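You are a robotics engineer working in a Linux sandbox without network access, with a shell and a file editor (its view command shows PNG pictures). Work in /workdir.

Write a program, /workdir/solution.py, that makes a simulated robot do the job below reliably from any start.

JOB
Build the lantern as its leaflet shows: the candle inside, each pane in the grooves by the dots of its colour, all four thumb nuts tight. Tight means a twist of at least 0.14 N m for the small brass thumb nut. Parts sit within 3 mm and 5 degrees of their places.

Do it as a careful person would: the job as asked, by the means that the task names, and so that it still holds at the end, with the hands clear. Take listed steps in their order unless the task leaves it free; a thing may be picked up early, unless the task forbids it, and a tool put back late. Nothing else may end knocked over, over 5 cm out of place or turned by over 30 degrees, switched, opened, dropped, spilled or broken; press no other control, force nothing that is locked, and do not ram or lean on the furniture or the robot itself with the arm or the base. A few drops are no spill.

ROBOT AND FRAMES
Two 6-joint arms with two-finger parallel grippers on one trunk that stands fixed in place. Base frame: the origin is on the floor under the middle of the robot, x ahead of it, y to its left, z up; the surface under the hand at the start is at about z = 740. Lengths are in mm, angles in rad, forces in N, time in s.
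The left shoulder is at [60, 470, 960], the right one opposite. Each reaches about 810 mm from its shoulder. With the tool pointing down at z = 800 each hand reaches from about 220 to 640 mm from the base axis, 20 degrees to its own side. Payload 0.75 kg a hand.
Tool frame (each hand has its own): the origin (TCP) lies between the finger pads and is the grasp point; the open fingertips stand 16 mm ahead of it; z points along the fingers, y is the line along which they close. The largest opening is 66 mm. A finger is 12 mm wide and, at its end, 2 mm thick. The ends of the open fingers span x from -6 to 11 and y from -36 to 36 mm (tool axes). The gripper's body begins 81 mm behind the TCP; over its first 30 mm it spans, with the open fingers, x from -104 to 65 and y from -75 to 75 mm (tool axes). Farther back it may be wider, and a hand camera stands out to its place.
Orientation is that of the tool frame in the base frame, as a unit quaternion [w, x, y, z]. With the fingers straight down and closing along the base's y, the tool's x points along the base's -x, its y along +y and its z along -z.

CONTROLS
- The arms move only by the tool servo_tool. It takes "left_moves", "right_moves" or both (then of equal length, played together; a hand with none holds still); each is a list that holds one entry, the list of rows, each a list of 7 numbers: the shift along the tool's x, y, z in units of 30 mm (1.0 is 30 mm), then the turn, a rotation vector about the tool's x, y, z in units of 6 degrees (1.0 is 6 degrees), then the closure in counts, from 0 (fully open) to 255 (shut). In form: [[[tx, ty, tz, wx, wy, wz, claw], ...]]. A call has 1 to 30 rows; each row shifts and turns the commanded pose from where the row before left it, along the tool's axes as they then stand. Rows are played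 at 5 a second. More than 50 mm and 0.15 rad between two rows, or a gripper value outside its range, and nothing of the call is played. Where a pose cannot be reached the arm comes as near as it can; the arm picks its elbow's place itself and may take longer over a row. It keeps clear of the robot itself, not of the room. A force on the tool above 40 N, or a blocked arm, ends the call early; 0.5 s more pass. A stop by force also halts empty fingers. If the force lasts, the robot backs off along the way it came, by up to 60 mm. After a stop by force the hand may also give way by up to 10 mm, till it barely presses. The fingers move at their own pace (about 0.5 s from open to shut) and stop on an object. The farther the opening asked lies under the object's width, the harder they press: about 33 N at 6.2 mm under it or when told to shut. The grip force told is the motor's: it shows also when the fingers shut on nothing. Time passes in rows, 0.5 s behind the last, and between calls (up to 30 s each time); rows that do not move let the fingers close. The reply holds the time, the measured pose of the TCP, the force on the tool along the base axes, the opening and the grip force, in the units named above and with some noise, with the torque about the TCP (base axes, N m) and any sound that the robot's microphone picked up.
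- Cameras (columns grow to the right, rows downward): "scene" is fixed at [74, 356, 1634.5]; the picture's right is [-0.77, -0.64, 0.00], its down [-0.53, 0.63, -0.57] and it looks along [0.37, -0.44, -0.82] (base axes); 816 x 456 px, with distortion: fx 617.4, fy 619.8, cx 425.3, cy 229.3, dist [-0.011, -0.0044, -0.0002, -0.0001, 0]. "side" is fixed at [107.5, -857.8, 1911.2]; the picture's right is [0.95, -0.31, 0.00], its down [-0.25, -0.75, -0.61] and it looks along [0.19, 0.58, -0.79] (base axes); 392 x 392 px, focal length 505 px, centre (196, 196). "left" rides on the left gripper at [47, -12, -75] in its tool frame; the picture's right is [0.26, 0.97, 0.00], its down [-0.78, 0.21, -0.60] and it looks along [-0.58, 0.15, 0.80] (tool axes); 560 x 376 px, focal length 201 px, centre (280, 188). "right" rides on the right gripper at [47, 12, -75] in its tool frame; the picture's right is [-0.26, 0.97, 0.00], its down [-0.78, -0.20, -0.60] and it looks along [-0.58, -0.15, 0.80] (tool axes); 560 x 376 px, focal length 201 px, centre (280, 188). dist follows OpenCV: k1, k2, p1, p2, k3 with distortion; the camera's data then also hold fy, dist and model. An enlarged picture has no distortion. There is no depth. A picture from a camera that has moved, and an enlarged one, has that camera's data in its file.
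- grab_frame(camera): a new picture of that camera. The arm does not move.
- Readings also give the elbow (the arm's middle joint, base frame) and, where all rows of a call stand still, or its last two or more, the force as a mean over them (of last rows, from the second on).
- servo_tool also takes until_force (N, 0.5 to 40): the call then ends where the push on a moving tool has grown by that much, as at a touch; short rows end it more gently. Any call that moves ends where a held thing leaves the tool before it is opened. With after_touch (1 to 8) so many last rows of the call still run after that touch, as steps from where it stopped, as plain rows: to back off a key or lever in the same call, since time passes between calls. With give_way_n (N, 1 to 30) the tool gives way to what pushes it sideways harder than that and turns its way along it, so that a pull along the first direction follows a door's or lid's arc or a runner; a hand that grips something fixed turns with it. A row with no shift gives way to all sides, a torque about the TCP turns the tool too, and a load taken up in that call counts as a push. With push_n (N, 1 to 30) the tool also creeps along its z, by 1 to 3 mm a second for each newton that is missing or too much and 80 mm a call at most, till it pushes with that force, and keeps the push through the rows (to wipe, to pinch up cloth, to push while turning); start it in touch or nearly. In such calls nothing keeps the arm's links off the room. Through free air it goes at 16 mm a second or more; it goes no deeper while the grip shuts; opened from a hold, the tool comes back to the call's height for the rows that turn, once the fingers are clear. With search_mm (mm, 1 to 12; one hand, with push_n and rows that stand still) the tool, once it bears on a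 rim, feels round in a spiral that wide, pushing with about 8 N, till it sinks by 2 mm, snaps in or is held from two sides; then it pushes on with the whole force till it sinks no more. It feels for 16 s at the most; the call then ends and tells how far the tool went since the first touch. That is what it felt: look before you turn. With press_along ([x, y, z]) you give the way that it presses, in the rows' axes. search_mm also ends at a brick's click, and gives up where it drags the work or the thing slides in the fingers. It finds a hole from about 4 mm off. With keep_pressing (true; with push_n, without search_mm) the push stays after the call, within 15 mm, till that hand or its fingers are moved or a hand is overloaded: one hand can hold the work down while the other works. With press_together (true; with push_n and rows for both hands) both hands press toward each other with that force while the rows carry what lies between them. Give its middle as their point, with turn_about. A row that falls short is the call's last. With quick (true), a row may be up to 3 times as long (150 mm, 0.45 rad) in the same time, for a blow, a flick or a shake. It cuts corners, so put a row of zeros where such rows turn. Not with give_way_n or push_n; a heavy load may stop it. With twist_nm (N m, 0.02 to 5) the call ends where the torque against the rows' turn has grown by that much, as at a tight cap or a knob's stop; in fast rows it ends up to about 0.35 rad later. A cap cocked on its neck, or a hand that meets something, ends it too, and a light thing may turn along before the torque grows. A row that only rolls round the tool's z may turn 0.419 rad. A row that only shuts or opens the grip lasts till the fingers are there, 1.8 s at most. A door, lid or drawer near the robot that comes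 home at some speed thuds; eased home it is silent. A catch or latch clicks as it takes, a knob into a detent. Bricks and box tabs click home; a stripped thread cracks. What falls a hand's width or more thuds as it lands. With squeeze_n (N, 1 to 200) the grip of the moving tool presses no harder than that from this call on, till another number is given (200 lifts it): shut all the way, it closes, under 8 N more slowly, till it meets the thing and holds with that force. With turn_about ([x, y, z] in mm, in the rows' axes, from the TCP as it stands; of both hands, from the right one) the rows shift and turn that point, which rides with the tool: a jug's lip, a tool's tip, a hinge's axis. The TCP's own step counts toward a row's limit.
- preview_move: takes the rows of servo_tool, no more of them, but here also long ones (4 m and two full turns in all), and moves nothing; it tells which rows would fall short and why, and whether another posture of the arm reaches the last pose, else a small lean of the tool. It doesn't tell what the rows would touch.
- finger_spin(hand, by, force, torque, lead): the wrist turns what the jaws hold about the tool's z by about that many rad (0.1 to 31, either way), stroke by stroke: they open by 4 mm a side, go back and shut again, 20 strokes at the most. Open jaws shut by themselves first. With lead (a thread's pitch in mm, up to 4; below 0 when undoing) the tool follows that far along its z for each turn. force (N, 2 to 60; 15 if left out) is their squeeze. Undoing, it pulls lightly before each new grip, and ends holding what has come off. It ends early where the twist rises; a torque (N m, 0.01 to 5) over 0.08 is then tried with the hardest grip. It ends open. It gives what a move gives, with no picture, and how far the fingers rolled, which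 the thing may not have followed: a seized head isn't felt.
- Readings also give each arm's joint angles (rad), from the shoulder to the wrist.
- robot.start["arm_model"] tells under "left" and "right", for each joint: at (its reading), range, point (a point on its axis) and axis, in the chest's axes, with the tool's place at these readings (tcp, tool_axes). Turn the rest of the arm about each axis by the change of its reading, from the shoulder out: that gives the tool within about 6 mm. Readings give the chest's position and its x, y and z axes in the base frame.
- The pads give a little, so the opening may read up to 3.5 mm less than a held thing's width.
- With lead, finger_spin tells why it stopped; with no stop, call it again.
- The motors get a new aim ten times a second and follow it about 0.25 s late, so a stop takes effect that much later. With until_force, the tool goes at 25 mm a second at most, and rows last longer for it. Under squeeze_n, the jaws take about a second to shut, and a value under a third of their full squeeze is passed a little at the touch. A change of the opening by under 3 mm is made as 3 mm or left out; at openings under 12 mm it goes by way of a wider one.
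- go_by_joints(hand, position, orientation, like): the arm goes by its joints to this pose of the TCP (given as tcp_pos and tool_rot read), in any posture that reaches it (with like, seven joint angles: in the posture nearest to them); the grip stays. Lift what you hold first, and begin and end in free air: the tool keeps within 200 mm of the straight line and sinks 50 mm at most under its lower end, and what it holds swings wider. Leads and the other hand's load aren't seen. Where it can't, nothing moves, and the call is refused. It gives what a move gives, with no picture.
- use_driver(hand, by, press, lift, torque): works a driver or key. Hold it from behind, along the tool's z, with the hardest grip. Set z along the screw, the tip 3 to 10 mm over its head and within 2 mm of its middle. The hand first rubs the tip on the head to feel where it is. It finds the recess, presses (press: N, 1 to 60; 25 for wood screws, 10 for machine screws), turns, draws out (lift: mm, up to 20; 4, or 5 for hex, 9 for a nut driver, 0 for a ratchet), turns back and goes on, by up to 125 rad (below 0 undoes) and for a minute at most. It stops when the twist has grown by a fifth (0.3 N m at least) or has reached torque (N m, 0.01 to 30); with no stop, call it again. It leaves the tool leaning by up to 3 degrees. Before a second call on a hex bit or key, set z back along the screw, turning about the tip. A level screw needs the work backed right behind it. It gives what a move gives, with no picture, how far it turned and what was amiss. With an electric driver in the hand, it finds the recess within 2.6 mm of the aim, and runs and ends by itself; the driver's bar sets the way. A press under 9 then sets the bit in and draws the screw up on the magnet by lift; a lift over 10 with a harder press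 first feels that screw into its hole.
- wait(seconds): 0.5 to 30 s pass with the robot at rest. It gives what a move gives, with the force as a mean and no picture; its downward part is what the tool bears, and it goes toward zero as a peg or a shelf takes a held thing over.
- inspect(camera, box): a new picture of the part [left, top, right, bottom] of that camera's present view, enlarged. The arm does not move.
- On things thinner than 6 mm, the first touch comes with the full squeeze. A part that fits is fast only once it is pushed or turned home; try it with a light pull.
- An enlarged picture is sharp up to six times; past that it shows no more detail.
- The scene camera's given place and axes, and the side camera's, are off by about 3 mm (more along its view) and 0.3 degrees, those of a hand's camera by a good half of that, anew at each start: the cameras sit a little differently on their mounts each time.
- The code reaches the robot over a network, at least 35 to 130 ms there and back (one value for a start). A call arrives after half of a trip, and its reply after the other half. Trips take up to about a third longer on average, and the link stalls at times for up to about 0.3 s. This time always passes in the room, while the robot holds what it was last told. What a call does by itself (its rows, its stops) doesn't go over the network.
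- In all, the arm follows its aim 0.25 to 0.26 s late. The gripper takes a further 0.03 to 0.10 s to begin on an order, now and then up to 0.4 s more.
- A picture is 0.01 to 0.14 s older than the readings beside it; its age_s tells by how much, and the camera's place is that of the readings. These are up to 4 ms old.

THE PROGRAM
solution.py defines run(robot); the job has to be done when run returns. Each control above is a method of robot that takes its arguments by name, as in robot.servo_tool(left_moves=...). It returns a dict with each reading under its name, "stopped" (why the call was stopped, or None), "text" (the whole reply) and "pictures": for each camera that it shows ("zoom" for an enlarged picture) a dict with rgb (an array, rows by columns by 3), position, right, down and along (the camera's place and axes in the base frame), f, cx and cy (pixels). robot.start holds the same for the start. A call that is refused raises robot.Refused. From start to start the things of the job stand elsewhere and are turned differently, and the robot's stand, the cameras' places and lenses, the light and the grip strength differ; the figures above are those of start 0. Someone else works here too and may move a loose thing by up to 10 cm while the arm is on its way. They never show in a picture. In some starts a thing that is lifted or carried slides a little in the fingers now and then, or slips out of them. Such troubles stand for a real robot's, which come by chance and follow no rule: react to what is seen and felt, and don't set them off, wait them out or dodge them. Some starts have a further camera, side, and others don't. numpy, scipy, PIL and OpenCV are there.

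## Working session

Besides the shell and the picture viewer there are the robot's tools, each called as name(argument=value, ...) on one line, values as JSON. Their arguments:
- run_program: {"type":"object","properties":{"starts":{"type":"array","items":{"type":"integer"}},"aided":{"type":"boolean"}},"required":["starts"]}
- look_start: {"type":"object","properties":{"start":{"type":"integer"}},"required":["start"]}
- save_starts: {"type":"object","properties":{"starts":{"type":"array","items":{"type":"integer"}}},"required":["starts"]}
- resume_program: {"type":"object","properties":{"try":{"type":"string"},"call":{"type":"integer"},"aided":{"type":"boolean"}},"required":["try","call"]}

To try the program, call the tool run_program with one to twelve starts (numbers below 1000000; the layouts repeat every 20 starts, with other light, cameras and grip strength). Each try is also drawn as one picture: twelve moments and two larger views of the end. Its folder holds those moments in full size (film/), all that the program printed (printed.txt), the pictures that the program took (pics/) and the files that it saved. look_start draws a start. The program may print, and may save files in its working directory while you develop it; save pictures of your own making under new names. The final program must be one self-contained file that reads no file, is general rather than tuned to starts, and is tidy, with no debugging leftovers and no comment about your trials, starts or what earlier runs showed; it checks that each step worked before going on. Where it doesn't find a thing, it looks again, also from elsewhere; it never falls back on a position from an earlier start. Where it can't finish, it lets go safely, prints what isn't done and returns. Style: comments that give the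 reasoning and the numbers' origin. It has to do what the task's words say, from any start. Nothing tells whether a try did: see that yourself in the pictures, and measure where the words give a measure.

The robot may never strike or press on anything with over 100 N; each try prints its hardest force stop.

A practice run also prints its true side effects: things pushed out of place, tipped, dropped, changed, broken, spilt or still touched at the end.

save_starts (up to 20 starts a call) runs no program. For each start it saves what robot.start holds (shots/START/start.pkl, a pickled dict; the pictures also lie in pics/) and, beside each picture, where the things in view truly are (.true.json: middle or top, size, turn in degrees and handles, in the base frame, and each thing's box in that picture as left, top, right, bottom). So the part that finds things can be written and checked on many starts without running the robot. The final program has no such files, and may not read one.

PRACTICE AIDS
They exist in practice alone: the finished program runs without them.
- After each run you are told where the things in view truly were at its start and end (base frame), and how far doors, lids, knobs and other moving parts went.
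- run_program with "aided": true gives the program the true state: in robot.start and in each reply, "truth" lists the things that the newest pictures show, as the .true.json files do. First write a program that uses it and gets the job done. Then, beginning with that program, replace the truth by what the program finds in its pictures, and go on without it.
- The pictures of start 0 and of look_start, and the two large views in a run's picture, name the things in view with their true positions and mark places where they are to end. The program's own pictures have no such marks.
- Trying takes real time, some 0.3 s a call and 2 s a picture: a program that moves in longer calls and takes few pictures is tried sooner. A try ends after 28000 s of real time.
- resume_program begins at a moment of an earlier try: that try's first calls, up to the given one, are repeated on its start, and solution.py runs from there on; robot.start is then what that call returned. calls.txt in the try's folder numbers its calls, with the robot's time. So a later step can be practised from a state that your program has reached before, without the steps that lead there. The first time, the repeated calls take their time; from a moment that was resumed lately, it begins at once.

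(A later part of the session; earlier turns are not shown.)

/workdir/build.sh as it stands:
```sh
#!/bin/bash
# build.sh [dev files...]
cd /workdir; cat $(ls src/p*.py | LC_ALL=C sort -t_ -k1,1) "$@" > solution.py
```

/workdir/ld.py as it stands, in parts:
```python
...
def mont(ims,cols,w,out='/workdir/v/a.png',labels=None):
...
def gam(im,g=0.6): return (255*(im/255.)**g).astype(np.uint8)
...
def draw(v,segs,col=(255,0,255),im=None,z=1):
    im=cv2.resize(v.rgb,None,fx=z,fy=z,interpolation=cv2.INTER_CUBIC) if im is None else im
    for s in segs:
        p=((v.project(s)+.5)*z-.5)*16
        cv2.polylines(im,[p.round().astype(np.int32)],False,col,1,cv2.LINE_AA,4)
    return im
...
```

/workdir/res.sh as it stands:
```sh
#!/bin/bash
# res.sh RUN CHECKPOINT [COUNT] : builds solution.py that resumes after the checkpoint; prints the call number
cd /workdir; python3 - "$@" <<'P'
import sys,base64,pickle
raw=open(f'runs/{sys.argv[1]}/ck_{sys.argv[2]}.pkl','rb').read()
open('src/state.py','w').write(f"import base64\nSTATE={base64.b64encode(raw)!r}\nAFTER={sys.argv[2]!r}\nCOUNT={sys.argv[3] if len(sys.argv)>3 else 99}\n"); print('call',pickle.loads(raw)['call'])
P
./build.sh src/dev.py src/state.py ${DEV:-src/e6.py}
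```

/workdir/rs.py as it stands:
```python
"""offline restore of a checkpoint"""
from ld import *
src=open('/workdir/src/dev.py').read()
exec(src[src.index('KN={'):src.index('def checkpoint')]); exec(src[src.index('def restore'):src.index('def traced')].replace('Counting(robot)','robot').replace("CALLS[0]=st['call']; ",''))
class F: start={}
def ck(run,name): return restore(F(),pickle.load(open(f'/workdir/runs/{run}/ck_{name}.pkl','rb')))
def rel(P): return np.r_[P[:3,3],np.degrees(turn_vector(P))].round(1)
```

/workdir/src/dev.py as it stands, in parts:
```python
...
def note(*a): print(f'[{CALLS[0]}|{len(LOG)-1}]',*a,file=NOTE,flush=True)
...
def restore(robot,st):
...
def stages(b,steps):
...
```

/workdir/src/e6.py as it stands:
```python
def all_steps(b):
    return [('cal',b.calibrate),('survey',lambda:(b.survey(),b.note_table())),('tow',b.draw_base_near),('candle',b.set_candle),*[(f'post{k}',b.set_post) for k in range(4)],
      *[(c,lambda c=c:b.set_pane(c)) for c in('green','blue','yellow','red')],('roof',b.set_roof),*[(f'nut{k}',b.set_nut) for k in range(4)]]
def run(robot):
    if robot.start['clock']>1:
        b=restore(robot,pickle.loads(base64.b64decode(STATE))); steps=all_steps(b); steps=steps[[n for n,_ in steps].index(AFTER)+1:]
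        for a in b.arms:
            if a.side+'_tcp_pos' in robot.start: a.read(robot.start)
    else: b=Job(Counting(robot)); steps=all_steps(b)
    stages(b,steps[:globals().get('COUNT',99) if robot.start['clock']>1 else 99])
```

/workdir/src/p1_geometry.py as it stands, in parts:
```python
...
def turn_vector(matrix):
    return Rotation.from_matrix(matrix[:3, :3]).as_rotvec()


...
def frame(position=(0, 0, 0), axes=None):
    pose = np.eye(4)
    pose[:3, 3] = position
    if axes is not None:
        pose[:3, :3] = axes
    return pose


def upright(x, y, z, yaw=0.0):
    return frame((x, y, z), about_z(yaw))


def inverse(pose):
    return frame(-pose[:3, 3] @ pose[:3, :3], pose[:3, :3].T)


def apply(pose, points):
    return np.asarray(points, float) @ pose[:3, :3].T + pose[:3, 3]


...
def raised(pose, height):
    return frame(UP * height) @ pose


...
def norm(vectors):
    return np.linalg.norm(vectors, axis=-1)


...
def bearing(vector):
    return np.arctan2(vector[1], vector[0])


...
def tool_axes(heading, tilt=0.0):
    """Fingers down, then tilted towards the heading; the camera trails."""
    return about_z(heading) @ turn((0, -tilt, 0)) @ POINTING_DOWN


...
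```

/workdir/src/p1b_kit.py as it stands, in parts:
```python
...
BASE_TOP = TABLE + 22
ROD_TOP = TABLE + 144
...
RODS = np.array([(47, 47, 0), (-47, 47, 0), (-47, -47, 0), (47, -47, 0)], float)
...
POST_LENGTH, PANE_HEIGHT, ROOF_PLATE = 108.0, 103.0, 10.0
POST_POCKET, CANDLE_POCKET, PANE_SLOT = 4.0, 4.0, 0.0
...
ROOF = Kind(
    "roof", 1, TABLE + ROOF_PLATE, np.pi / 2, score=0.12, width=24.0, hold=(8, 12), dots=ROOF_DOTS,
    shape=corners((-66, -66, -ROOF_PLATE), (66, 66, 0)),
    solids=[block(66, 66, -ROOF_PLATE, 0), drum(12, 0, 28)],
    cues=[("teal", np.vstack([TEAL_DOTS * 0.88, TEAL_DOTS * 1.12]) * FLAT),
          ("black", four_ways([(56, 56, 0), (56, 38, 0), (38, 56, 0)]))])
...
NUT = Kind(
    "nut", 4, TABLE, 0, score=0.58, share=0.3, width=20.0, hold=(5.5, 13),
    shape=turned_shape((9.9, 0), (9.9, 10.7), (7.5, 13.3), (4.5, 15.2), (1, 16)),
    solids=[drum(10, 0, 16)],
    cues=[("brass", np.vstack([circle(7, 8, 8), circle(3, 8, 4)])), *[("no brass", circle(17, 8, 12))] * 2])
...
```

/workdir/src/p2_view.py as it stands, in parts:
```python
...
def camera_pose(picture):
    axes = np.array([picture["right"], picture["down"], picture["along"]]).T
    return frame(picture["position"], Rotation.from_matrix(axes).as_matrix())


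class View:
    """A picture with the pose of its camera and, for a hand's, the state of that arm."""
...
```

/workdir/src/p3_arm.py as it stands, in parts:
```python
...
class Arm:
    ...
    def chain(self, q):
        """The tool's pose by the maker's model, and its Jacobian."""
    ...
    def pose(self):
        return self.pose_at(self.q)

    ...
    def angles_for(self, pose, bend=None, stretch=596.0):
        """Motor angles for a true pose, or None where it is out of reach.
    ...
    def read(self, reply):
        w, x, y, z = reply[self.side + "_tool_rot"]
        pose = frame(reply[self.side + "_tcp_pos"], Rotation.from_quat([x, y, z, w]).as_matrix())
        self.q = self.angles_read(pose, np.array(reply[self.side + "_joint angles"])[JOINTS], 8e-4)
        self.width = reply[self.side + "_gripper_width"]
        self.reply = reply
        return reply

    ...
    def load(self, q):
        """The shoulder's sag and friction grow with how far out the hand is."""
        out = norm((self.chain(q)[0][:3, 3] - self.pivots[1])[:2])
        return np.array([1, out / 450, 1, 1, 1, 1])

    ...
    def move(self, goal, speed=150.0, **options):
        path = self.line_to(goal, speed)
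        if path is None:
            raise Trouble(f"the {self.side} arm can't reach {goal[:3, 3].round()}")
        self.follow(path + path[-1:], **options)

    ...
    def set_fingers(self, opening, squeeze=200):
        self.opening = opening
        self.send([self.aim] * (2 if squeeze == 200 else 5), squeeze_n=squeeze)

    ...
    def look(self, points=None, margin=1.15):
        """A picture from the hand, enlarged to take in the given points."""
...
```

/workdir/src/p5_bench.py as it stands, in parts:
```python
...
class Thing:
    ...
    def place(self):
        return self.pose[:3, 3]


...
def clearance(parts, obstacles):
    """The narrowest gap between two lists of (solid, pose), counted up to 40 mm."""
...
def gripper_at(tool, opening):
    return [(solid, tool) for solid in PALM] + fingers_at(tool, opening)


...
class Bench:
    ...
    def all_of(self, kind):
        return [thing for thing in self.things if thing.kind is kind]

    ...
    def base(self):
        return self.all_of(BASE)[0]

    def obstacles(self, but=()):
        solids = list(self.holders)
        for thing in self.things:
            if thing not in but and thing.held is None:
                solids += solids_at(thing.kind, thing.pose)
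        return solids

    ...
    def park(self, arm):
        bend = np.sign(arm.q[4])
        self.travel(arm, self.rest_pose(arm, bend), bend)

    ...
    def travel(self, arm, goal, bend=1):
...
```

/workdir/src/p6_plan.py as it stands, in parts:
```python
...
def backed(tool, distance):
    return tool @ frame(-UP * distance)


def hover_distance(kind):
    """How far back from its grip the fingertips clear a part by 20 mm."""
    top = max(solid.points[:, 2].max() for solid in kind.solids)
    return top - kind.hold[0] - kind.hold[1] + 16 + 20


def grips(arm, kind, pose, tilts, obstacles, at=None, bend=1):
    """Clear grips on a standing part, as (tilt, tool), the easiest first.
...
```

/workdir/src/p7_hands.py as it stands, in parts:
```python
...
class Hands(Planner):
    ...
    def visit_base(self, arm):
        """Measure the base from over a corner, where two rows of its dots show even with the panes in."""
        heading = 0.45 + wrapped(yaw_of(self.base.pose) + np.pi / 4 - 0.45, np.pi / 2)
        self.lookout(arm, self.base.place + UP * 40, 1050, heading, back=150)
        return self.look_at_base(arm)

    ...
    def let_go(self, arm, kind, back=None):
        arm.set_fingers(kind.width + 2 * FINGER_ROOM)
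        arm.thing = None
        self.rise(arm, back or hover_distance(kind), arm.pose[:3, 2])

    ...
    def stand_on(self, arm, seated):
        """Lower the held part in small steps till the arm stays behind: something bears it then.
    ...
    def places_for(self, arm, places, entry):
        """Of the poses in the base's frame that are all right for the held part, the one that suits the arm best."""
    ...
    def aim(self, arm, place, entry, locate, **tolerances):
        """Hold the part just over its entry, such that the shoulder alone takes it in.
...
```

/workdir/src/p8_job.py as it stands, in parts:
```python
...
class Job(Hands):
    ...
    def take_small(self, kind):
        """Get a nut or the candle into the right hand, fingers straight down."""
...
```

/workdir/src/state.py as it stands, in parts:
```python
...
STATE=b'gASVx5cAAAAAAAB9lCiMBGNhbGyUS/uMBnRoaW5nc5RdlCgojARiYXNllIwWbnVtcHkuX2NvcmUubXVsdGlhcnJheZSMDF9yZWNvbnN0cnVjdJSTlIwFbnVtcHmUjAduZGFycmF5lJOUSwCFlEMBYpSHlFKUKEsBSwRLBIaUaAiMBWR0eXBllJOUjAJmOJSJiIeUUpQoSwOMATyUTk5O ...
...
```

resume_program(try="012_start31", call=251)

```text
start 31: the program ran to its end; ended at 926 s after 262 calls; force stops 0; side effects: none; picture: runs/017_start31/film.png
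truly, at the start (base frame, mm): weighted lantern base middle [444.0, -164.0, 812.0], turned 170.0 degrees; grooved post middle [485.0, -372.0, 800.0], turned -87.0 degrees; grooved post middle [488.0, -424.0, 800.0], turned -87.0 degrees; grooved post middle [491.0, -476.0, 800.0], turned -87.0 degrees; grooved post middle [494.0, -528.0, 800.0], turned -87.0 degrees; red pane middle [435.0, 121.0, 798.0], turned 16.0 degrees; yellow pane middle [422.0, 169.0, 798.0], turned 16.0 degrees; blue pane middle [462.0, 25.0, 798.0], turned 16.0 degrees; green pane middle [448.0, 73.0, 798.0], turned 16.0 degrees; battery candle middle [314.0, -27.0, 761.0], turned 140.0 degrees; lantern roof middle [332.0, -504.0, 759.0], turned -85.0 degrees; small brass thumb nut middle [316.0, -188.0, 748.0], turned -57.0 degrees; small brass thumb nut middle [297.0, -398.0, 748.0], turned 132.0 degrees; small brass thumb nut middle [372.0, -271.0, 748.0], turned -33.0 degrees; small brass thumb nut middle [484.0, -287.0, 748.0], turned 120.0 degrees; pane holder middle [442.0, 97.0, 753.0], turned -74.0 degrees
truly, at the end (base frame, mm): weighted lantern base middle [432.0, -161.0, 812.0], turned 162.0 degrees; grooved post middle [463.0, -220.0, 812.0], turned -19.0 degrees; grooved post middle [491.0, -130.0, 812.0], turned -104.0 degrees; grooved post middle [401.0, -102.0, 812.0], turned -107.0 degrees; grooved post middle [373.0, -191.0, 812.0], turned -18.0 degrees; red pane middle [447.0, -116.0, 814.0], turned -18.0 degrees; yellow pane middle [387.0, -146.0, 814.0], turned 73.0 degrees; blue pane middle [419.0, -207.0, 814.0], turned -18.0 degrees; green pane middle [478.0, -176.0, 814.0], turned 72.0 degrees; battery candle middle [431.0, -161.0, 779.0], turned 153.0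 degrees; lantern roof middle [432.0, -161.0, 885.0], turned -18.0 degrees; small brass thumb nut middle [316.0, -188.0, 748.0], turned -57.0 degrees; small brass thumb nut middle [373.0, -191.0, 888.0], turned 93.0 degrees; small brass thumb nut middle [372.0, -271.0, 748.0], turned -33.0 degrees; small brass thumb nut middle [484.0, -287.0, 748.0], turned 120.0 degrees; pane holder middle [442.0, 97.0, 753.0], turned -74.0 degrees
nut1 Refused('row 2 steps farther than a row can; nothing moved')
```

```bash
cd /workdir && awk '/checkpoint red/{f=1} f' runs/017_start31/note.txt | cut -c1-420 | head -90; grep -E '^\[.*(->) [-0-9]' runs/017_start31/note.txt | grep -v trim
```

```text
[441|41] == checkpoint red clock 687.3
[443|42] look_at_base [ 427.8 -161.   762.3   -0.2   -0.1  160.1] [57]
[446|43] look_again roof [ 333.5 -502.1] moved 0.1 [21]
[448|43] trim [-0.4  1.1 -2.3 -0.2  0.2  0.2] -> [ 0.6  0.5  0.1 -0.2 -0.1 -0.3] 1 True
[451|44] look_at_load roof at [-0.2  0.3 11.7] foot [-0.2  0.3 19.7] lean [ 0.1 -0.1] w 24.8 [17]
[453|45] look_at_load roof at [-0.2  0.3 11.7] foot [-0.2  0.3 19.7] lean [ 0.2 -0.1] w 24.8 [18]
[455|45] trim [ 1.8  1.1 -5.2  1.3 -0.9 -0.6] -> [-0.2  0.1 -0.7  0.1  0.5 -0.1] 2 True
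[456|46] look_at_load roof at [-0.2  0.3 11.7] foot [-0.3  0.4 19.7] lean [ 0.2 -0.2] w 24.8 [18]
[457|46] trim [-0.8 -0.5 -0.6  0.1  0.5 -0.1] -> [-0.3  0.3  1.2  0.2  0.4 -0.1] 1 True
[457|46] height_over 23.8 off [ 0.9 -1.  23.8 -1.  -0.8  0.1] F [-0.2, -0.2, 0.9]
[458|46] height_over 8.0 off [-1.4  0.6  8.   0.1  0.9 -0. ] F [-1.4, -1.3, 2.5]
[458|46] height_over 8.0 off [-1.4  0.6  8.   0.1  0.9 -0. ] F [-1.4, -1.3, 2.5]
[459|46] height_over -0.0 off [ 0.5 -0.3 -0.   0.   0.2  0. ] F [7.0, 6.0, 12.1]
[460|46] height_over -0.1 off [ 0.5 -0.3 -0.1  0.1  0.1 -0. ] F [5.3, 5.5, 13.7]
[461|46] height_over -0.1 off [ 0.6 -0.5 -0.1  0.  -0.  -0. ] F [0.0, 0.5, 19.1]
[464|46] roof -> -0.1262113850126525
[464|46] == checkpoint roof clock 718.6
[467|47] look_again nut [ 297.  -395.5] moved 0.6 [0.79]
[469|47] trim [-2.  -1.  -1.7 -0.2 -0.   0. ] -> [ 0.3  0.1  1.   0.1 -0.5 -0.2] 1 True
[472|48] look_at_load nut at [-1.3  0.1 12.7] foot [-1.3  0.1 18.2] lean [0.6 0.1] w 18.8 [0.88]
[476|50] look_at_load nut at [-1.2  0.2 12.6] foot [-1.3  0.1 18.1] lean [0.6 0.1] w 18.8 [0.86]
[478|50] trim [ 0.6 -0.6 -1.9  0.2 -0.2  0.2] -> [ 0.4  0.1  1.1  0.  -0.1  0.9] 1 True
[480|52] look_at_load nut at [-0.9  0.3 12.1] foot [-0.9  0.2 17.6] lean [0.6 0.1] w 18.8 [0.87]
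[480|52] trim [-0.1 -0.1  0.3  0.2 -0.2  0.9] -> [-0.1 -0.1  0.3  0.2 -0.2  0.9] 0 True
[480|52] height_over 14.6 off [-0.  -1.8 14.6 -1.   0.1 -0.9] F [1.2, 1.5, 4.5]
[481|52] height_over 3.7 off [ 0.4  1.3  3.7  0.5 -0.1 -1.2] F [-9.7, -7.3, 9.0]
[482|53] look_at_load nut at [-1.1  0.2 12.1] foot [-1.2  0.2 17.6] lean [0.6 0.1] w 18.8 [0.86]
[483|53] finger_spin ['fingers rolled: 4.241', 'strokes: 5', 'stopped: the arm has no room for the strokes']
[483|53] height_over 5.9 off [-1.1  3.3  5.9  1.3 -2.4 94.3] F [1.4, 4.6, 1.9]
[485|54] finger_spin ['fingers rolled: 1.658', 'strokes: 3']
[485|54] height_over 0.5 off [  0.4   4.9   0.5   0.5  -4.6 114.2] F [1.1, 1.7, 1.3]
[487|55] finger_spin ['fingers rolled: 3.142', 'strokes: 2', 'stopped: the grip shut on nothing']
[487|55] height_over -11.2 off [   3.3    6.6  -11.2    5.5    2.6 -116.8] F [-3.7, -1.6, 6.5]
[489|56] finger_spin ['fingers rolled: 0.0', 'strokes: 0', 'stopped: the jaws are shut, and hold nothing']
[489|56] height_over -11.0 off [   0.     6.7  -11.     5.2    2.8 -116.7] F [-5.1, -5.8, 4.5]
[491|57] go_by_joints ['stopped (right hand): the held thing left the tool; the commanded pose is now the measured one']
[491|57] nut0 -> None
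[491|57] == checkpoint nut0 clock 899.5
[491|57] plan_ferry nut [ 315. -186.] right -0.4 [ 300. -412.]
[495|58] look_again nut [ 315.2 -185.8] moved 0.4 [0.6]
[510|58] trim [ 19.7  -1.4 -25.2   1.1  -1.8  -0.4] -> [ 20.6  -3.6 -21.9  -0.4  -1.6   0.3] 14 False
Traceback (most recent call last):
  File "solution.py", line 1894, in stages
    TAG[0]=name; r=f(); note(name,'->',r); checkpoint(b,name)
                   ~^^
  File "solution.py", line 1807, in set_nut
    nut = self.take_small(NUT)
  File "solution.py", line 1729, in take_small
    self.ferry(thing, stand, ways=ways)
    ~~~~~~~~~~^^^^^^^^^^^^^^^^^^^^^^^^^
  File "solution.py", line 1527, in ferry
    self.take(arm, thing, [tilt])
    ~~~~~~~~~^^^^^^^^^^^^^^^^^^^^
  File "solution.py", line 1488, in take
    self.close_on(arm, thing, thing.pose @ on_part)
    ~~~~~~~~~~~~~^^^^^^^^^^^^^^^^^^^^^^^^^^^^^^^^^^
  File "solution.py", line 1459, in close_on
    self.let_go(arm, kind)
    ~~~~~~~~~~~^^^^^^^^^^^
  File "solution.py", line 1469, in let_go
    self.rise(arm, back or hover_distance(kind), arm.pose[:3, 2])
    ~~~~~~~~~^^^^^^^^^^^^^^^^^^^^^^^^^^^^^^^^^^^^^^^^^^^^^^^^^^^^
  File "solution.py", line 1474, in rise
    arm.follow(path and path + path[-1:])
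    ~~~~~~~~~~^^^^^^^^^^^^^^^^^^^^^^^^^^^
  File "solution.py", line 739, in follow
    self.send(aims, **options)
    ~~~~~~~~~^^^^^^^^^^^^^^^^^
  File "solution.py", line 694, in send
    reply = self.read(self.robot.servo_tool(**moves, **options))
                      ~~~~~~~~~~~~~~~~~~~~~^^^^^^^^^^^^^^^^^^^^
  File "solution.py", line 1846, in g
    CALLS[0]+=1; r=f(**k)
                   ~^^^^^
Refused: row 2 steps farther than a row can; nothing moved
[297|8] green -> -0.7626623300109259
[339|19] blue -> -2.1995757525393174
[395|28] yellow -> -0.3767592099108015
[441|41] red -> -0.015806685398615627
[464|46] roof -> -0.1262113850126525
```

View /workdir/runs/017_start31/film.png

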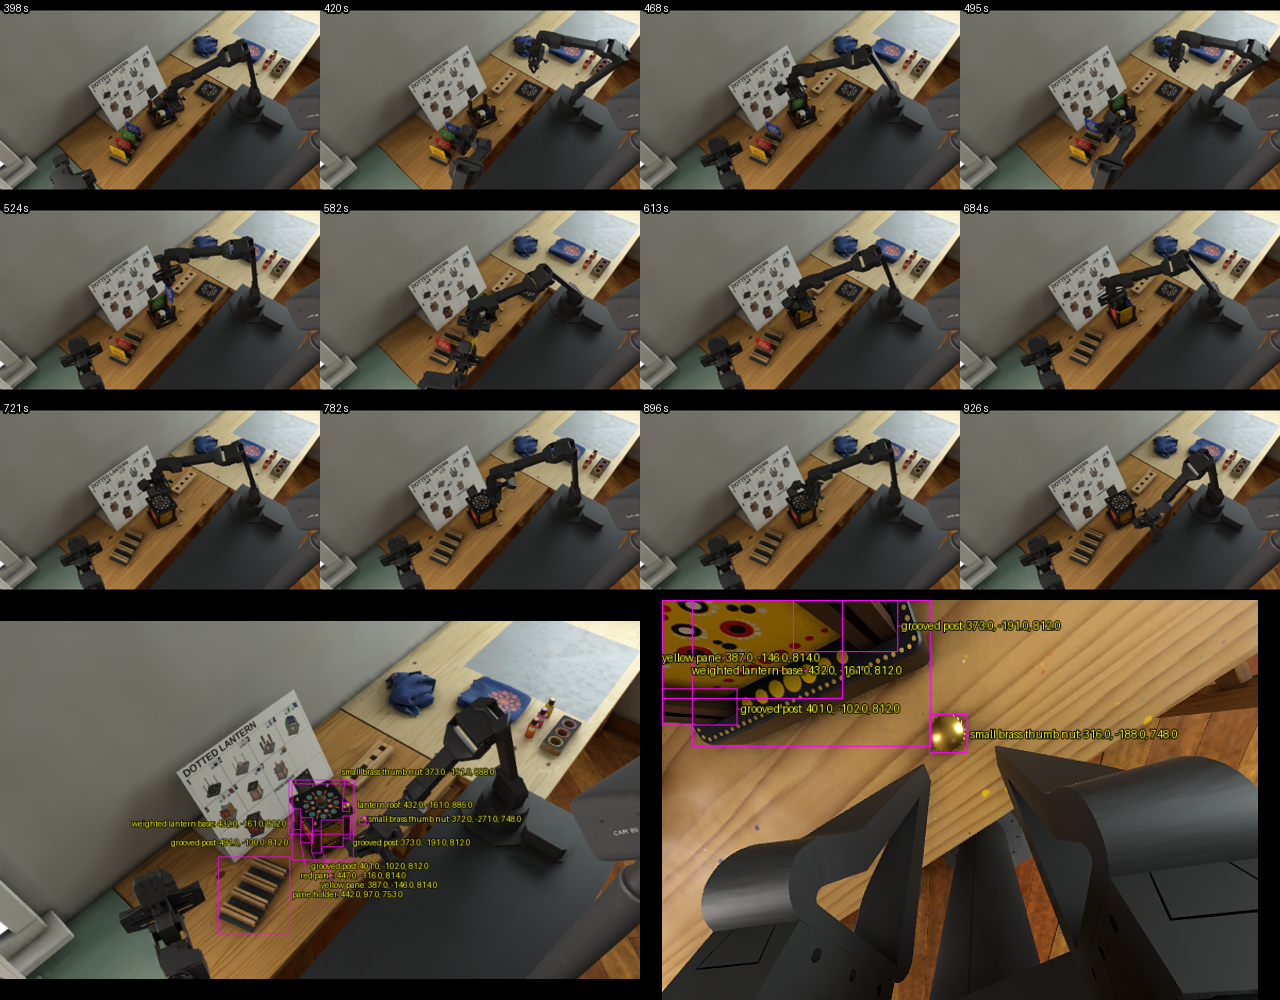

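```bash
cd /workdir && cat > t1.py <<'E'
from rs import *
b=ck('017_start31','nut0'); D=load('017_start31'); L=D['log']
nut=[t for t in b.all_of(NUT) if abs(t.place[0]-315)<5][0]
tilt,tool=next(grips(b.right,NUT,nut.pose,[-0.4],b.obstacles([nut])))
print(tool.round(2), b.right.angles_for(tool,1))
for s,p in gripper_at(tool,34): print(round(clearance([(s,p)],b.obstacles([nut])),1))
print(rel(L[58]['v'].tool), rel(backed(tool,hover_distance(NUT))), L[58]['v'].q)
print(b.right.aim-b.right.q, b.right.lag)
mont([gam(L[i]['v'].rgb) for i in (52,53,54,55,56,57)],3,420,labels=[52,53,54,55,56,57])
E
python3 t1.py; ls runs/017_start31/film | tail -3; sed -n '480,512p' runs/017_start31/calls.txt | tr '\n' ';'
```

```text
[[   0.85   -0.38    0.36  310.14]
 [  -0.35   -0.92   -0.15 -183.98]
 [   0.39    0.     -0.92  759.27]
 [   0.      0.      0.      1.  ]] [ 1.03  0.5   2.06 -0.64  0.66 -1.03]
36.2
6.6
40.0
40.0
21.7
20.1
[ 291.6 -181.4  784.7  168.3  -32.3   31.6] [ 298.1 -179.   790.1  168.9  -33.6   34.2] [ 1.07  0.43  2.06 -0.53  0.75 -1.13]
[-0.   -0.04 -0.02 -0.    0.02  0.  ] [[ 0.    0.   -0.    0.   -0.01 -0.  ]
 [ 0.01  0.05  0.01  0.01  0.01  0.01]]
09_782s.png
10_896s.png
11_926s.png
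480 742.5 s inspect;481 744.4 s servo_tool;482 744.4 s inspect;483 782.1 s finger_spin;484 782.1 s inspect;485 842.4 s finger_spin;486 842.4 s inspect;487 896.0 s finger_spin;488 896.0 s inspect;489 898.1 s finger_spin;490 898.2 s inspect;491 899.5 s go_by_joints;492 902.9 s servo_tool;493 909.7 s servo_tool;494 911.3 s servo_tool;495 911.4 s inspect;496 912.6 s servo_tool;497 913.5 s servo_tool;498 914.3 s servo_tool;499 915.1 s servo_tool;500 915.9 s servo_tool;501 916.6 s servo_tool;502 917.4 s servo_tool;503 918.2 s servo_tool;504 919.0 s servo_tool;505 919.8 s servo_tool;506 920.5 s servo_tool;507 921.3 s servo_tool;508 922.1 s servo_tool;509 922.9 s servo_tool;510 923.6 s servo_tool;511 924.8 s servo_tool;512 926.0 s servo_tool;
```

View /workdir/v/a.png

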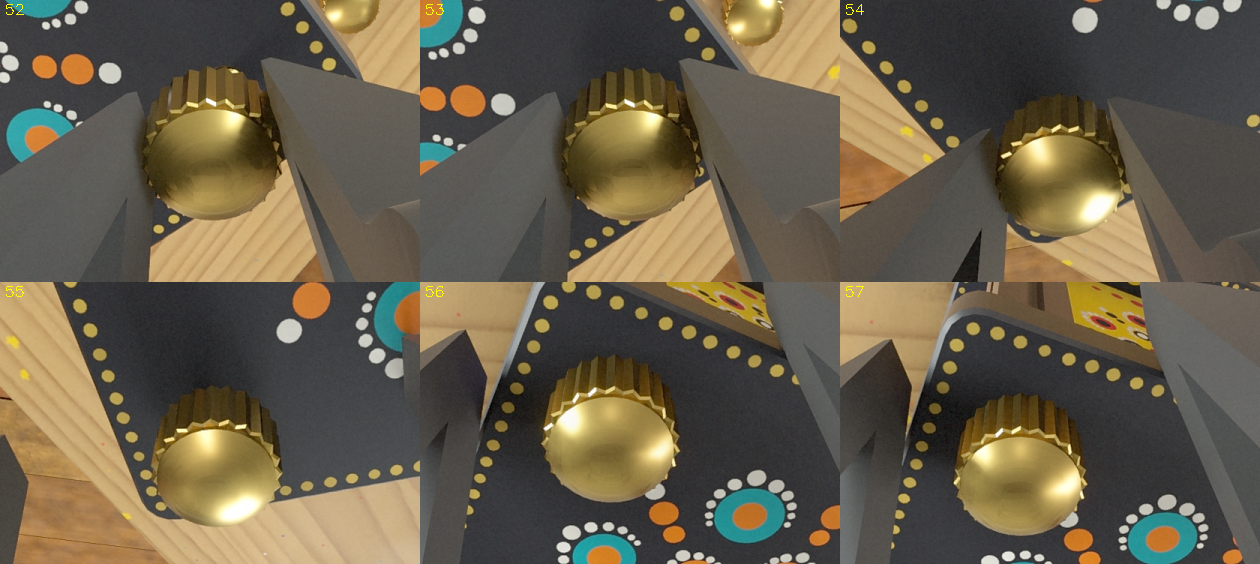

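```bash
cd /workdir && cat > t1.py <<'E'
from ld import *
S=pickle.load(open('shots/11/start.pkl','rb'))
ims=[]
for cam in ('scene','side'):
    if cam not in S['pictures']: continue
    p=S['pictures'][cam]; v=View(p,camera_pose(p))
    im=cv2.resize(gam(v.rgb),None,fx=1.5,fy=1.5)
    for z,col in ((833,(255,0,255)),):
        im=draw(v,[np.array([(x,y,z) for y in np.linspace(-700,400,30)]) for x in (100,150,200)],col,im,1.5)
        im=draw(v,[np.array([(x,y,z) for x in np.linspace(0,200,10)]) for y in (-600,-470,0)],col,im,1.5)
    ims.append(im)
mont(ims[:1],1,1200)
E
python3 t1.py
```

```text
(no output)
```

View /workdir/v/a.png

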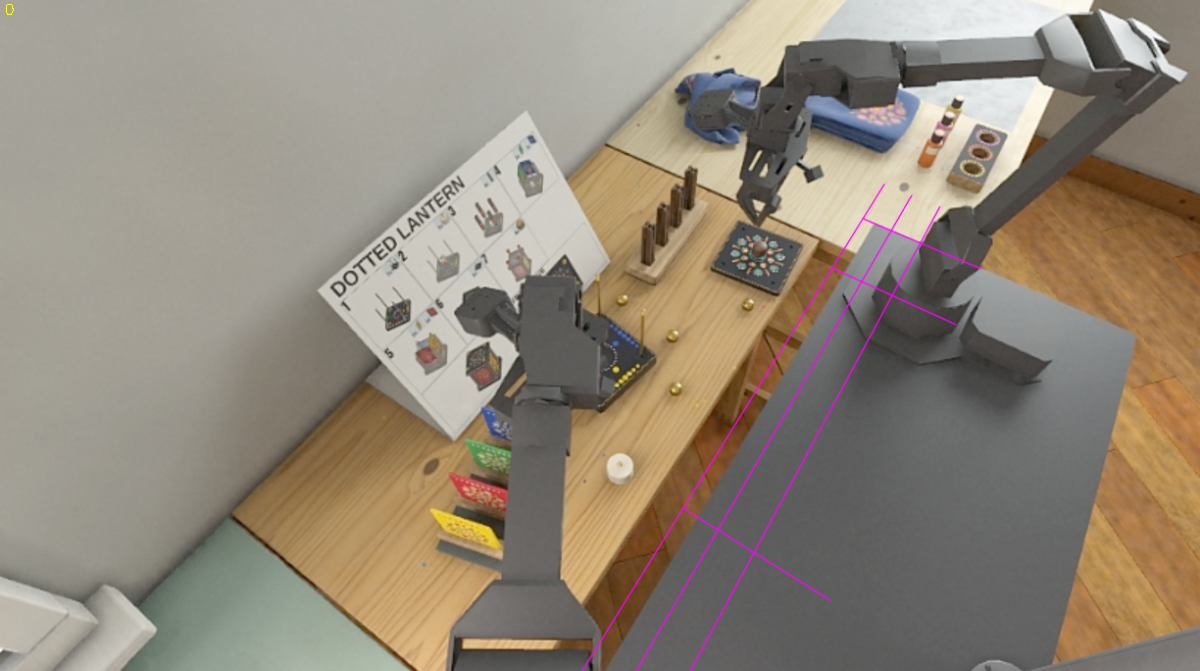

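```bash
cd /workdir && cat > src/e7.py <<'E'
def probe(b,arm,start,way,n=28,step=5):
    last=arm.chain(arm.aim)[0]; rows=[]
    for P in [raised(start,0)]+[frame(np.array(way)*step*k)@start for k in range(1,n+1)]:
        s=inverse(last)@P; last=P; rows.append([*map(float,s[:3,3]/30),*map(float,turn_vector(s)/np.radians(6)),0.])
    r=b.robot.preview_move(**{arm.side+'_moves':[rows]}); note('probe',rel(start),way,r['text'][:420])
def roll(arm,angle,step=0.4):
    n=int(np.ceil(abs(angle)/step)); c=float(np.clip(255*(1-arm.opening/66),0,255))
    r=arm.read(arm.robot.servo_tool(right_moves=[[[0,0,0,0,0,float(angle/n/np.radians(6)),c]]*n]))
    arm.aim=arm.aim+np.eye(6)[5]*angle; return r
def st(b,arm,seated,tag):
    r=arm.reply; tz=np.array(r['right_ft_torque'])@arm.pose[:3,2]
    note(tag,f"q5 {arm.q[5]:.3f} lag {1e3*(arm.aim[5]-arm.q[5]):.0f} Tz {tz:.2f} F {r['right_ft_force']} w {arm.width} g {r['right_grip_force']} tcp {apply(inverse(seated),arm.pose[:3,3]).round(1)} lean {np.degrees(np.arccos(-arm.pose[2,2])):.1f}")
def nut_truth(b):
    note('   truth',[(t['centre'],t['yaw']) for t in b.robot.truth if ('nut' in t['name'] and t['centre'][2]>800) or 'base' in t['name']])
def exp_nut(b,squeeze):
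    arm=b.right
    free=[rod for rod in RODS if all(norm((p.place-apply(b.base.pose,rod))[:2])>9 for p in b.all_of(NUT) if p.fitted)]
    rod=free[0]; b.visit_base(arm); roof=b.all_of(ROOF)[0]
    nut=b.take_small(NUT); top=POST_LENGTH-POST_POCKET+ROOF_PLATE
    places=[upright(*rod[:2],top,bearing(rod)+yaw) for yaw in(1.2,-1.2)]; entry=ROD_TOP-2-BASE_TOP-top
    place=b.places_for(arm,places,entry)
    b.travel(arm,raised(b.base.pose@place,entry+16)@inverse(nut.held))
    seated=b.aim(arm,place,entry,b.look_at_roof,across=0.7,lean_deg=0.8,yaw_deg=9)
    arm.move(raised(seated,entry)@inverse(nut.held),30,learn=False)
    b.stand_on(arm,raised(seated,3)); st(b,arm,seated,'stands'); arm.set_fingers(0,squeeze); st(b,arm,seated,'light')
    for k in range(10):
        left=2.85-arm.aim[5]
        for part in range(3):
            roll(arm,left/3); st(b,arm,seated,f'stroke {k}')
        arm.look(apply(seated,NUT.shape),2); nut_truth(b)
        tight=arm.aim[5]-arm.q[5]>0.015
        arm.set_fingers(28); st(b,arm,seated,'open')
        if tight: break
        roll(arm,-5.7); st(b,arm,seated,'back'); arm.look(apply(seated,NUT.shape),2); nut_truth(b)
        arm.set_fingers(0,squeeze); st(b,arm,seated,'shut')
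    nut.pose,nut.held,nut.fitted=b.base.pose@place,None,True
    b.let_go(arm,NUT)
def run(robot):
    b=restore(robot,pickle.loads(base64.b64decode(STATE)))
    for a in b.arms: a.read(robot.start)
    def probes():
        a=b.right; b.park(a); note('limits',a.limits.T)
        probe(b,a,frame((300,-150,900),tool_axes(np.pi)),(0,0,-1))
        probe(b,a,frame((380,-150,770),tool_axes(np.pi,-0.4)),(-1,0,0))
        probe(b,a,frame((330,-150,770),tool_axes(0)),(-1,0,0))
        probe(b,a,frame((330,-150,770),tool_axes(np.pi/2)),(-1,0,0))
        probe(b,a,frame((150,-150,960),tool_axes(np.pi/2)),(0,0,-1))
        probe(b,a,frame((330,-470,770),tool_axes(0)),(-1,0,0))
        probe(b,a,frame((380,-470,770),tool_axes(2.6)),(-1,0,0))
    stages(b,[('probe',probes),('roof',b.set_roof),('nut0',lambda:exp_nut(b,12)),('nut1',lambda:exp_nut(b,18))])
E
DEV=src/e7.py ./res.sh 012_start31 post3
```

```text
call 251
```

resume_program(try="012_start31", call=251, aided=true)

```text
start 31: the program ran to its end; ended at 580 s after 134 calls; force stops 0; side effects: none; picture: runs/018_start31/film.png
truly, at the start (base frame, mm): weighted lantern base middle [444.0, -164.0, 812.0], turned 170.0 degrees; grooved post middle [485.0, -372.0, 800.0], turned -87.0 degrees; grooved post middle [488.0, -424.0, 800.0], turned -87.0 degrees; grooved post middle [491.0, -476.0, 800.0], turned -87.0 degrees; grooved post middle [494.0, -528.0, 800.0], turned -87.0 degrees; red pane middle [435.0, 121.0, 798.0], turned 16.0 degrees; yellow pane middle [422.0, 169.0, 798.0], turned 16.0 degrees; blue pane middle [462.0, 25.0, 798.0], turned 16.0 degrees; green pane middle [448.0, 73.0, 798.0], turned 16.0 degrees; battery candle middle [314.0, -27.0, 761.0], turned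 140.0 degrees; lantern roof middle [332.0, -504.0, 759.0], turned -85.0 degrees; small brass thumb nut middle [316.0, -188.0, 748.0], turned -57.0 degrees; small brass thumb nut middle [297.0, -398.0, 748.0], turned 132.0 degrees; small brass thumb nut middle [372.0, -271.0, 748.0], turned -33.0 degrees; small brass thumb nut middle [484.0, -287.0, 748.0], turned 120.0 degrees; pane holder middle [442.0, 97.0, 753.0], turned -74.0 degrees
truly, at the end (base frame, mm): weighted lantern base middle [425.0, -154.0, 812.0], turned 151.0 degrees; grooved post middle [443.0, -217.0, 812.0], turned -30.0 degrees; grooved post middle [488.0, -135.0, 812.0], turned -119.0 degrees; grooved post middle [407.0, -89.0, 812.0], turned -119.0 degrees; grooved post middle [361.0, -171.0, 812.0], turned -29.0 degrees; red pane middle [435.0, 121.0, 798.0], turned 16.0 degrees; yellow pane middle [422.0, 169.0, 798.0], turned 16.0 degrees; blue pane middle [462.0, 25.0, 798.0], turned 16.0 degrees; green pane middle [448.0, 73.0, 798.0], turned 16.0 degrees; battery candle middle [425.0, -153.0, 779.0], turned 142.0 degrees; lantern roof middle [425.0, -153.0, 885.0], turned -29.0 degrees; small brass thumb nut middle [316.0, -188.0, 748.0], turned -57.0 degrees; small brass thumb nut middle [361.0, -171.0, 884.0], turned -120.0 degrees; small brass thumb nut middle [372.0, -271.0, 748.0], turned -33.0 degrees; small brass thumb nut middle [484.0, -287.0, 748.0], turned 120.0 degrees; large brass thumb nut middle [280.0, 405.0, 749.0], turned 90.0 degrees
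nut1 Trouble("the base's dots don't show")
```

```bash
cd /workdir && cut -c1-520 runs/018_start31/note.txt | grep -v '^  ' | grep -v -E 'trim|look_at_load' | head -110
```

```text
[252|-1] limits [[-3.05 -1.82  0.03 -3.05 -1.83 -3.05]
 [ 3.05  1.22  3.11  3.05  2.2   3.05]]
[253|-1] probe [ 300. -150.  900.  180.   -0.    0.] (0, 0, -1) every row is in reach
[254|-1] probe [ 380.  -150.   770.   176.4   -0.    35.8] (-1, 0, 0) right hand would fall short: row 12, 13, 14, 15, 16, 17, 18, 19, 20, 21, 22, 23, 24, 25, 26, 27, 28, 29 (row 12: the arm would meet the robot's body; short by 5.0 mm and 0.0 rad; no clear posture reaches the last pose from here; it does with the tool turned by [0.0, 0.262, 0.0] rad about the base axes)
[255|-1] probe [ 330. -150.  770.    0.  180.    0.] (-1, 0, 0) right hand would fall short: row 27, 28, 29 (row 27: the arm would meet the robot's body; short by 7.0 mm and 0.0 rad; no clear posture reaches the last pose from here)
[256|-1] probe [ 330.  -150.   770.   127.3 -127.3   -0. ] (-1, 0, 0) right hand would fall short: row 24, 25, 26, 27, 28, 29 (row 24: the arm would meet the robot's body; short by 7.0 mm and 0.0 rad; no clear posture reaches the last pose from here)
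[257|-1] probe [ 150.  -150.   960.   127.3 -127.3   -0. ] (0, 0, -1) right hand would fall short: row 24, 25, 26, 27, 28, 29 (row 24: the arm would meet the robot's body; short by 8.0 mm and 0.0 rad; no clear posture reaches the last pose from here)
[258|-1] probe [ 330. -470.  770.    0.  180.    0.] (-1, 0, 0) right hand would fall short: row 21, 22, 23, 24, 25, 26, 27, 28, 29 (row 21: the arm would meet the robot's body; short by 3.0 mm and 0.0 rad; no clear posture reaches the last pose from here)
[259|-1] probe [ 380.  -470.   770.   173.4  -48.1    0. ] (-1, 0, 0) right hand would fall short: row 25, 26, 27, 28, 29 (row 25: the arm would meet the robot's body; short by 8.0 mm and 0.0 rad; no clear posture reaches the last pose from here; it does with the tool turned by [-0.07, 0.262, 0.0] rad about the base axes)
[259|-1] probe -> None
[259|-1] == checkpoint probe clock 404.2
[261|0] look_at_base [ 427.8 -160.6  761.9   -0.2    0.1  160.1] [107]
[264|1] look_again roof [ 333.8 -502.2] moved 0.1 [21]
[284|4] height_over 26.1 off [ 0.7 -0.8 26.1 -0.5 -1.  -0. ] F [11.7, 10.3, -1.5]
[285|4] height_over 9.8 off [-1.7  0.4  9.8  0.4  0.7 -0.1] F [2.5, 2.9, 3.9]
[285|4] height_over 9.8 off [-1.7  0.4  9.8  0.4  0.7 -0.1] F [2.5, 2.9, 3.9]
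[286|4] height_over 0.6 off [-0.3 -0.4  0.6  0.1  0.1 -0.1] F [2.6, 2.6, 4.7]
[287|4] height_over 0.3 off [-0.2 -0.5  0.3  0.1  0.1 -0.1] F [0.1, 1.0, 5.1]
[288|4] height_over -0.1 off [ 0.1 -0.7 -0.1  0.  -0.2 -0.1] F [6.0, 3.8, 16.5]
[291|4] roof -> -0.11306106586948772
[291|4] == checkpoint roof clock 444.3
[293|5] look_at_base [ 427.8 -160.9  761.8   -0.3   -0.1  160.1] [59]
[296|6] look_again nut [ 297.2 -395.5] moved 0.8 [0.72]
[316|11] height_over 0.9 off [ 0.9  1.3  0.9  0.  -0.2  0.4] F [-0.8, 1.3, 4.7]
[317|11] height_over 0.8 off [ 0.9  1.1  0.8  0.  -0.2  0.2] F [-3.5, -2.2, 9.7]
[318|11] height_over 0.6 off [ 0.8  1.   0.6 -0.3 -0.3  0.2] F [-0.4, 0.8, 19.2]
[319|11] stands q5 -1.584 lag -7 Tz 0.01 F [0.3, 0.8, 4.7] w 18.8 g 33.4 tcp [ 0.1  1.1 23. ] lean 1.1
[320|11] light q5 -1.584 lag -7 Tz -0.01 F [2.9, 1.6, 1.6] w 19.2 g 14.3 tcp [ 0.2  1.2 23. ] lean 1.1
[321|11] stroke 0 q5 -0.111 lag -0 Tz -0.05 F [3.7, 1.4, 2.4] w 19.2 g 14.8 tcp [ 0.2  1.1 22.9] lean 1.1
[322|11] stroke 0 q5 1.371 lag -2 Tz -0.02 F [1.5, 1.2, -1.9] w 19.2 g 14.3 tcp [ 0.2  1.2 22.9] lean 1.1
[323|11] stroke 0 q5 2.839 lag 11 Tz -0.03 F [6.9, 5.5, 1.1] w 19.2 g 14.0 tcp [ 0.2  1.2 22.9] lean 1.2
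[324|12]    truth [([429.0, -164.0, 812.0], 160.0), ([368.0, -192.0, 888.0], -6.0)]
[325|12] open q5 2.849 lag 1 Tz -0.05 F [5.6, 5.6, -0.4] w 28.0 g 0.0 tcp [ 0.1  1.4 22.8] lean 1.2
[326|12] back q5 -2.833 lag -17 Tz -0.00 F [-2.7, -2.0, -2.4] w 28.0 g 0.1 tcp [-0.4  1.2 23.1] lean 1.0
[327|13]    truth [([429.0, -164.0, 812.0], 160.0), ([368.0, -192.0, 888.0], -6.0)]
[328|13] shut q5 -2.842 lag -8 Tz 0.02 F [-0.8, -0.3, 0.5] w 19.2 g 9.7 tcp [ 0.   1.  23.3] lean 1.1
[329|13] stroke 1 q5 -0.957 lag 7 Tz -0.00 F [1.6, 1.7, -0.7] w 19.2 g 9.4 tcp [ 0.   1.  23.2] lean 1.2
[330|13] stroke 1 q5 0.944 lag 6 Tz 0.05 F [2.4, 2.5, -0.4] w 19.2 g 9.9 tcp [ 0.   1.2 23.2] lean 1.2
[331|13] stroke 1 q5 2.847 lag 3 Tz -0.03 F [2.2, 2.2, 0.1] w 19.2 g 9.5 tcp [ 0.1  1.1 23.1] lean 1.1
[332|14]    truth [([429.0, -164.0, 812.0], 160.0), ([368.0, -192.0, 887.0], 29.0)]
[333|14] open q5 2.848 lag 2 Tz -0.02 F [2.1, 2.0, -0.6] w 28.0 g 0.1 tcp [ 0.   1.2 23.2] lean 1.1
[334|14] back q5 -2.835 lag -15 Tz -0.02 F [0.7, 0.7, -0.1] w 28.0 g 0.0 tcp [ 0.   1.  23.3] lean 1.2
[335|15]    truth [([429.0, -164.0, 812.0], 160.0), ([368.0, -192.0, 887.0], 29.0)]
[336|15] shut q5 -2.841 lag -9 Tz -0.04 F [1.5, 1.8, 0.4] w 19.2 g 9.6 tcp [ 0.   1.  23.3] lean 1.1
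[337|15] stroke 2 q5 -0.949 lag -1 Tz 0.01 F [0.3, -1.1, 0.4] w 19.2 g 10.3 tcp [-0.   1.1 23.3] lean 1.2
[338|15] stroke 2 q5 0.947 lag 3 Tz -0.02 F [2.5, 2.3, 0.8] w 19.2 g 10.1 tcp [ 0.   1.2 23.2] lean 1.3
[339|15] stroke 2 q5 2.840 lag 10 Tz 0.00 F [1.3, 1.3, 0.3] w 19.2 g 9.5 tcp [ 0.   1.2 23.2] lean 1.2
[340|16]    truth [([429.0, -164.0, 812.0], 160.0), ([368.0, -192.0, 887.0], 64.0)]
[341|16] open q5 2.852 lag -2 Tz -0.03 F [3.0, 3.6, 0.9] w 28.0 g 0.2 tcp [ 0.   1.2 23.2] lean 1.2
[342|16] back q5 -2.836 lag -14 Tz -0.07 F [2.2, 2.5, 0.0] w 28.0 g 0.1 tcp [-0.5  1.2 23.4] lean 1.1
[343|17]    truth [([429.0, -164.0, 812.0], 160.0), ([368.0, -192.0, 887.0], 64.0)]
[344|17] shut q5 -2.846 lag -4 Tz -0.01 F [2.2, 2.7, 0.2] w 19.2 g 9.4 tcp [-0.1  1.2 23.4] lean 1.2
[345|17] stroke 3 q5 -0.948 lag -2 Tz 0.04 F [0.2, -0.2, 0.1] w 19.2 g 10.4 tcp [ 0.   1.2 23.3] lean 1.2
[346|17] stroke 3 q5 0.939 lag 11 Tz -0.09 F [3.0, 3.4, 0.6] w 19.2 g 10.1 tcp [-0.   1.2 23.3] lean 1.2
[347|17] stroke 3 q5 2.849 lag 1 Tz -0.04 F [1.7, 0.5, -1.0] w 18.8 g 9.5 tcp [ 0.   1.2 23.3] lean 1.2
[348|18]    truth [([429.0, -164.0, 812.0], 160.0), ([368.0, -192.0, 886.0], 100.0)]
[349|18] open q5 2.849 lag 1 Tz 0.04 F [2.9, 2.6, 0.4] w 28.0 g 0.1 tcp [-0.1  1.3 23.3] lean 1.2
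[350|18] back q5 -2.837 lag -13 Tz -0.02 F [-1.2, -0.3, -1.3] w 28.0 g 0.0 tcp [-0.5  1.3 23.5] lean 1.2
[351|19]    truth [([429.0, -164.0, 812.0], 160.0), ([368.0, -192.0, 886.0], 100.0)]
[352|19] shut q5 -2.841 lag -9 Tz -0.05 F [2.4, 2.7, 0.9] w 19.2 g 10.0 tcp [-0.1  1.2 23.6] lean 1.1
[353|19] stroke 4 q5 -0.956 lag 6 Tz -0.00 F [-0.7, 0.3, 0.2] w 19.2 g 9.7 tcp [-0.1  1.3 23.5] lean 1.1
[354|19] stroke 4 q5 0.940 lag 10 Tz -0.03 F [0.5, 0.8, -0.2] w 19.2 g 9.4 tcp [ 0.   1.3 23.5] lean 1.2
[355|19] stroke 4 q5 2.839 lag 11 Tz 0.03 F [-2.1, -0.7, 0.7] w 19.2 g 9.7 tcp [-0.   1.3 23.6] lean 1.2
[356|20]    truth [([429.0, -164.0, 812.0], 160.0), ([368.0, -192.0, 885.0], 134.0)]
[357|20] open q5 2.849 lag 1 Tz -0.04 F [3.3, 3.6, 1.4] w 28.0 g 0.1 tcp [-0.1  1.3 23.5] lean 1.2
[358|20] back q5 -2.837 lag -13 Tz -0.09 F [2.1, 1.8, 1.0] w 28.0 g 0.1 tcp [-0.1  1.5 23.7] lean 1.2
[359|21]    truth [([429.0, -164.0, 812.0], 160.0), ([368.0, -192.0, 885.0], 134.0)]
[360|21] shut q5 -2.846 lag -4 Tz -0.00 F [3.5, 3.2, 1.2] w 19.2 g 9.5 tcp [ 0.   1.5 23.7] lean 1.3
[361|21] stroke 5 q5 -0.948 lag -2 Tz 0.03 F [2.7, 2.1, 0.2] w 19.2 g 10.1 tcp [ 0.1  1.6 23.7] lean 1.2
[362|21] stroke 5 q5 0.940 lag 10 Tz 0.00 F [0.1, 1.0, -0.3] w 19.2 g 10.3 tcp [ 0.2  1.6 23.7] lean 1.2
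[363|21] stroke 5 q5 2.845 lag 5 Tz -0.00 F [2.0, 2.2, -0.5] w 19.2 g 11.4 tcp [ 0.2  1.5 23.7] lean 1.2
[364|22]    truth [([429.0, -164.0, 812.0], 160.0), ([368.0, -192.0, 885.0], 171.0)]
[365|22] open q5 2.852 lag -2 Tz 0.01 F [2.7, 2.2, 0.0] w 28.0 g 0.0 tcp [ 0.   1.5 23.7] lean 1.2
[366|22] back q5 -2.834 lag -16 Tz -0.06 F [-0.1, 1.0, -0.3] w 28.0 g 0.1 tcp [-0.3  1.5 23.9] lean 1.2
[367|23]    truth [([429.0, -164.0, 812.0], 160.0), ([368.0, -192.0, 885.0], 171.0)]
[368|23] shut q5 -2.845 lag -5 Tz -0.04 F [4.4, 2.8, 0.2] w 19.2 g 9.8 tcp [-0.   1.4 23.9] lean 1.3
[369|23] stroke 6 q5 -0.945 lag -5 Tz 0.01 F [-0.5, -0.9, 0.2] w 18.8 g 10.2 tcp [-0.   1.8 23.9] lean 1.1
[370|23] stroke 6 q5 0.940 lag 10 Tz -0.00 F [-1.1, 0.8, -0.3] w 18.8 g 9.6 tcp [ 0.2  1.7 23.6] lean 1.2
[371|23] stroke 6 q5 2.838 lag 12 Tz -0.05 F [-0.2, 0.1, 0.2] w 19.2 g 9.7 tcp [ 0.   1.3 23.6] lean 1.2
[372|24]    truth [([429.0, -164.0, 812.0], 160.0), ([368.0, -192.0, 884.0], -110.0)]
[373|24] open q5 2.850 lag -0 Tz 0.01 F [-2.9, -1.9, -2.1] w 28.0 g 0.1 tcp [ 0.1  1.7 23.8] lean 1.2
[374|24] back q5 -2.834 lag -16 Tz -0.00 F [-4.2, -2.7, -1.1] w 28.0 g 0.0 tcp [ 0.1  1.4 23.9] lean 1.2
[375|25]    truth [([429.0, -164.0, 812.0], 160.0), ([368.0, -192.0, 884.0], -110.0)]
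[376|25] shut q5 -2.846 lag -4 Tz 0.00 F [-4.5, -3.0, -0.6] w 19.2 g 10.3 tcp [-0.2  1.1 24.3] lean 1.2
[377|25] stroke 7 q5 -0.944 lag -6 Tz -0.01 F [-3.0, -2.1, 0.1] w 16.0 g 9.7 tcp [ 1.4  2.4 24.1] lean 1.2
[378|25] servo_tool ["right joints allow a turn about the tool's z of: [3.316, -2.618]", 'stopped in row 2 (right hand): the held thing left the tool; the commanded pose is now the measured one']
[378|25] stroke 7 q5 -0.362 lag 1312 Tz -0.01 F [0.1, -0.3, 1.5] w 0.0 g 2.4 tcp [-0.6  2.6 23.9] lean 0.9
[379|25] stroke 7 q5 1.522 lag 1328 Tz -0.02 F [-4.1, -3.3, 1.4] w 0.0 g 2.0 tcp [-0.1  3.6 24.1] lean 0.8
[380|26]    truth [([425.0, -156.0, 812.0], 153.0), ([362.0, -177.0, 884.0], -120.0)]
[381|26] open q5 1.535 lag 1315 Tz -0.08 F [0.8, 1.4, 1.4] w 28.0 g 0.1 tcp [-0.5  3.  24.1] lean 0.8
[383|26] nut0 -> None
[383|26] == checkpoint nut0 clock 574.5
Traceback (most recent call last):
<run_path>.Trouble: the base's dots don't show
```

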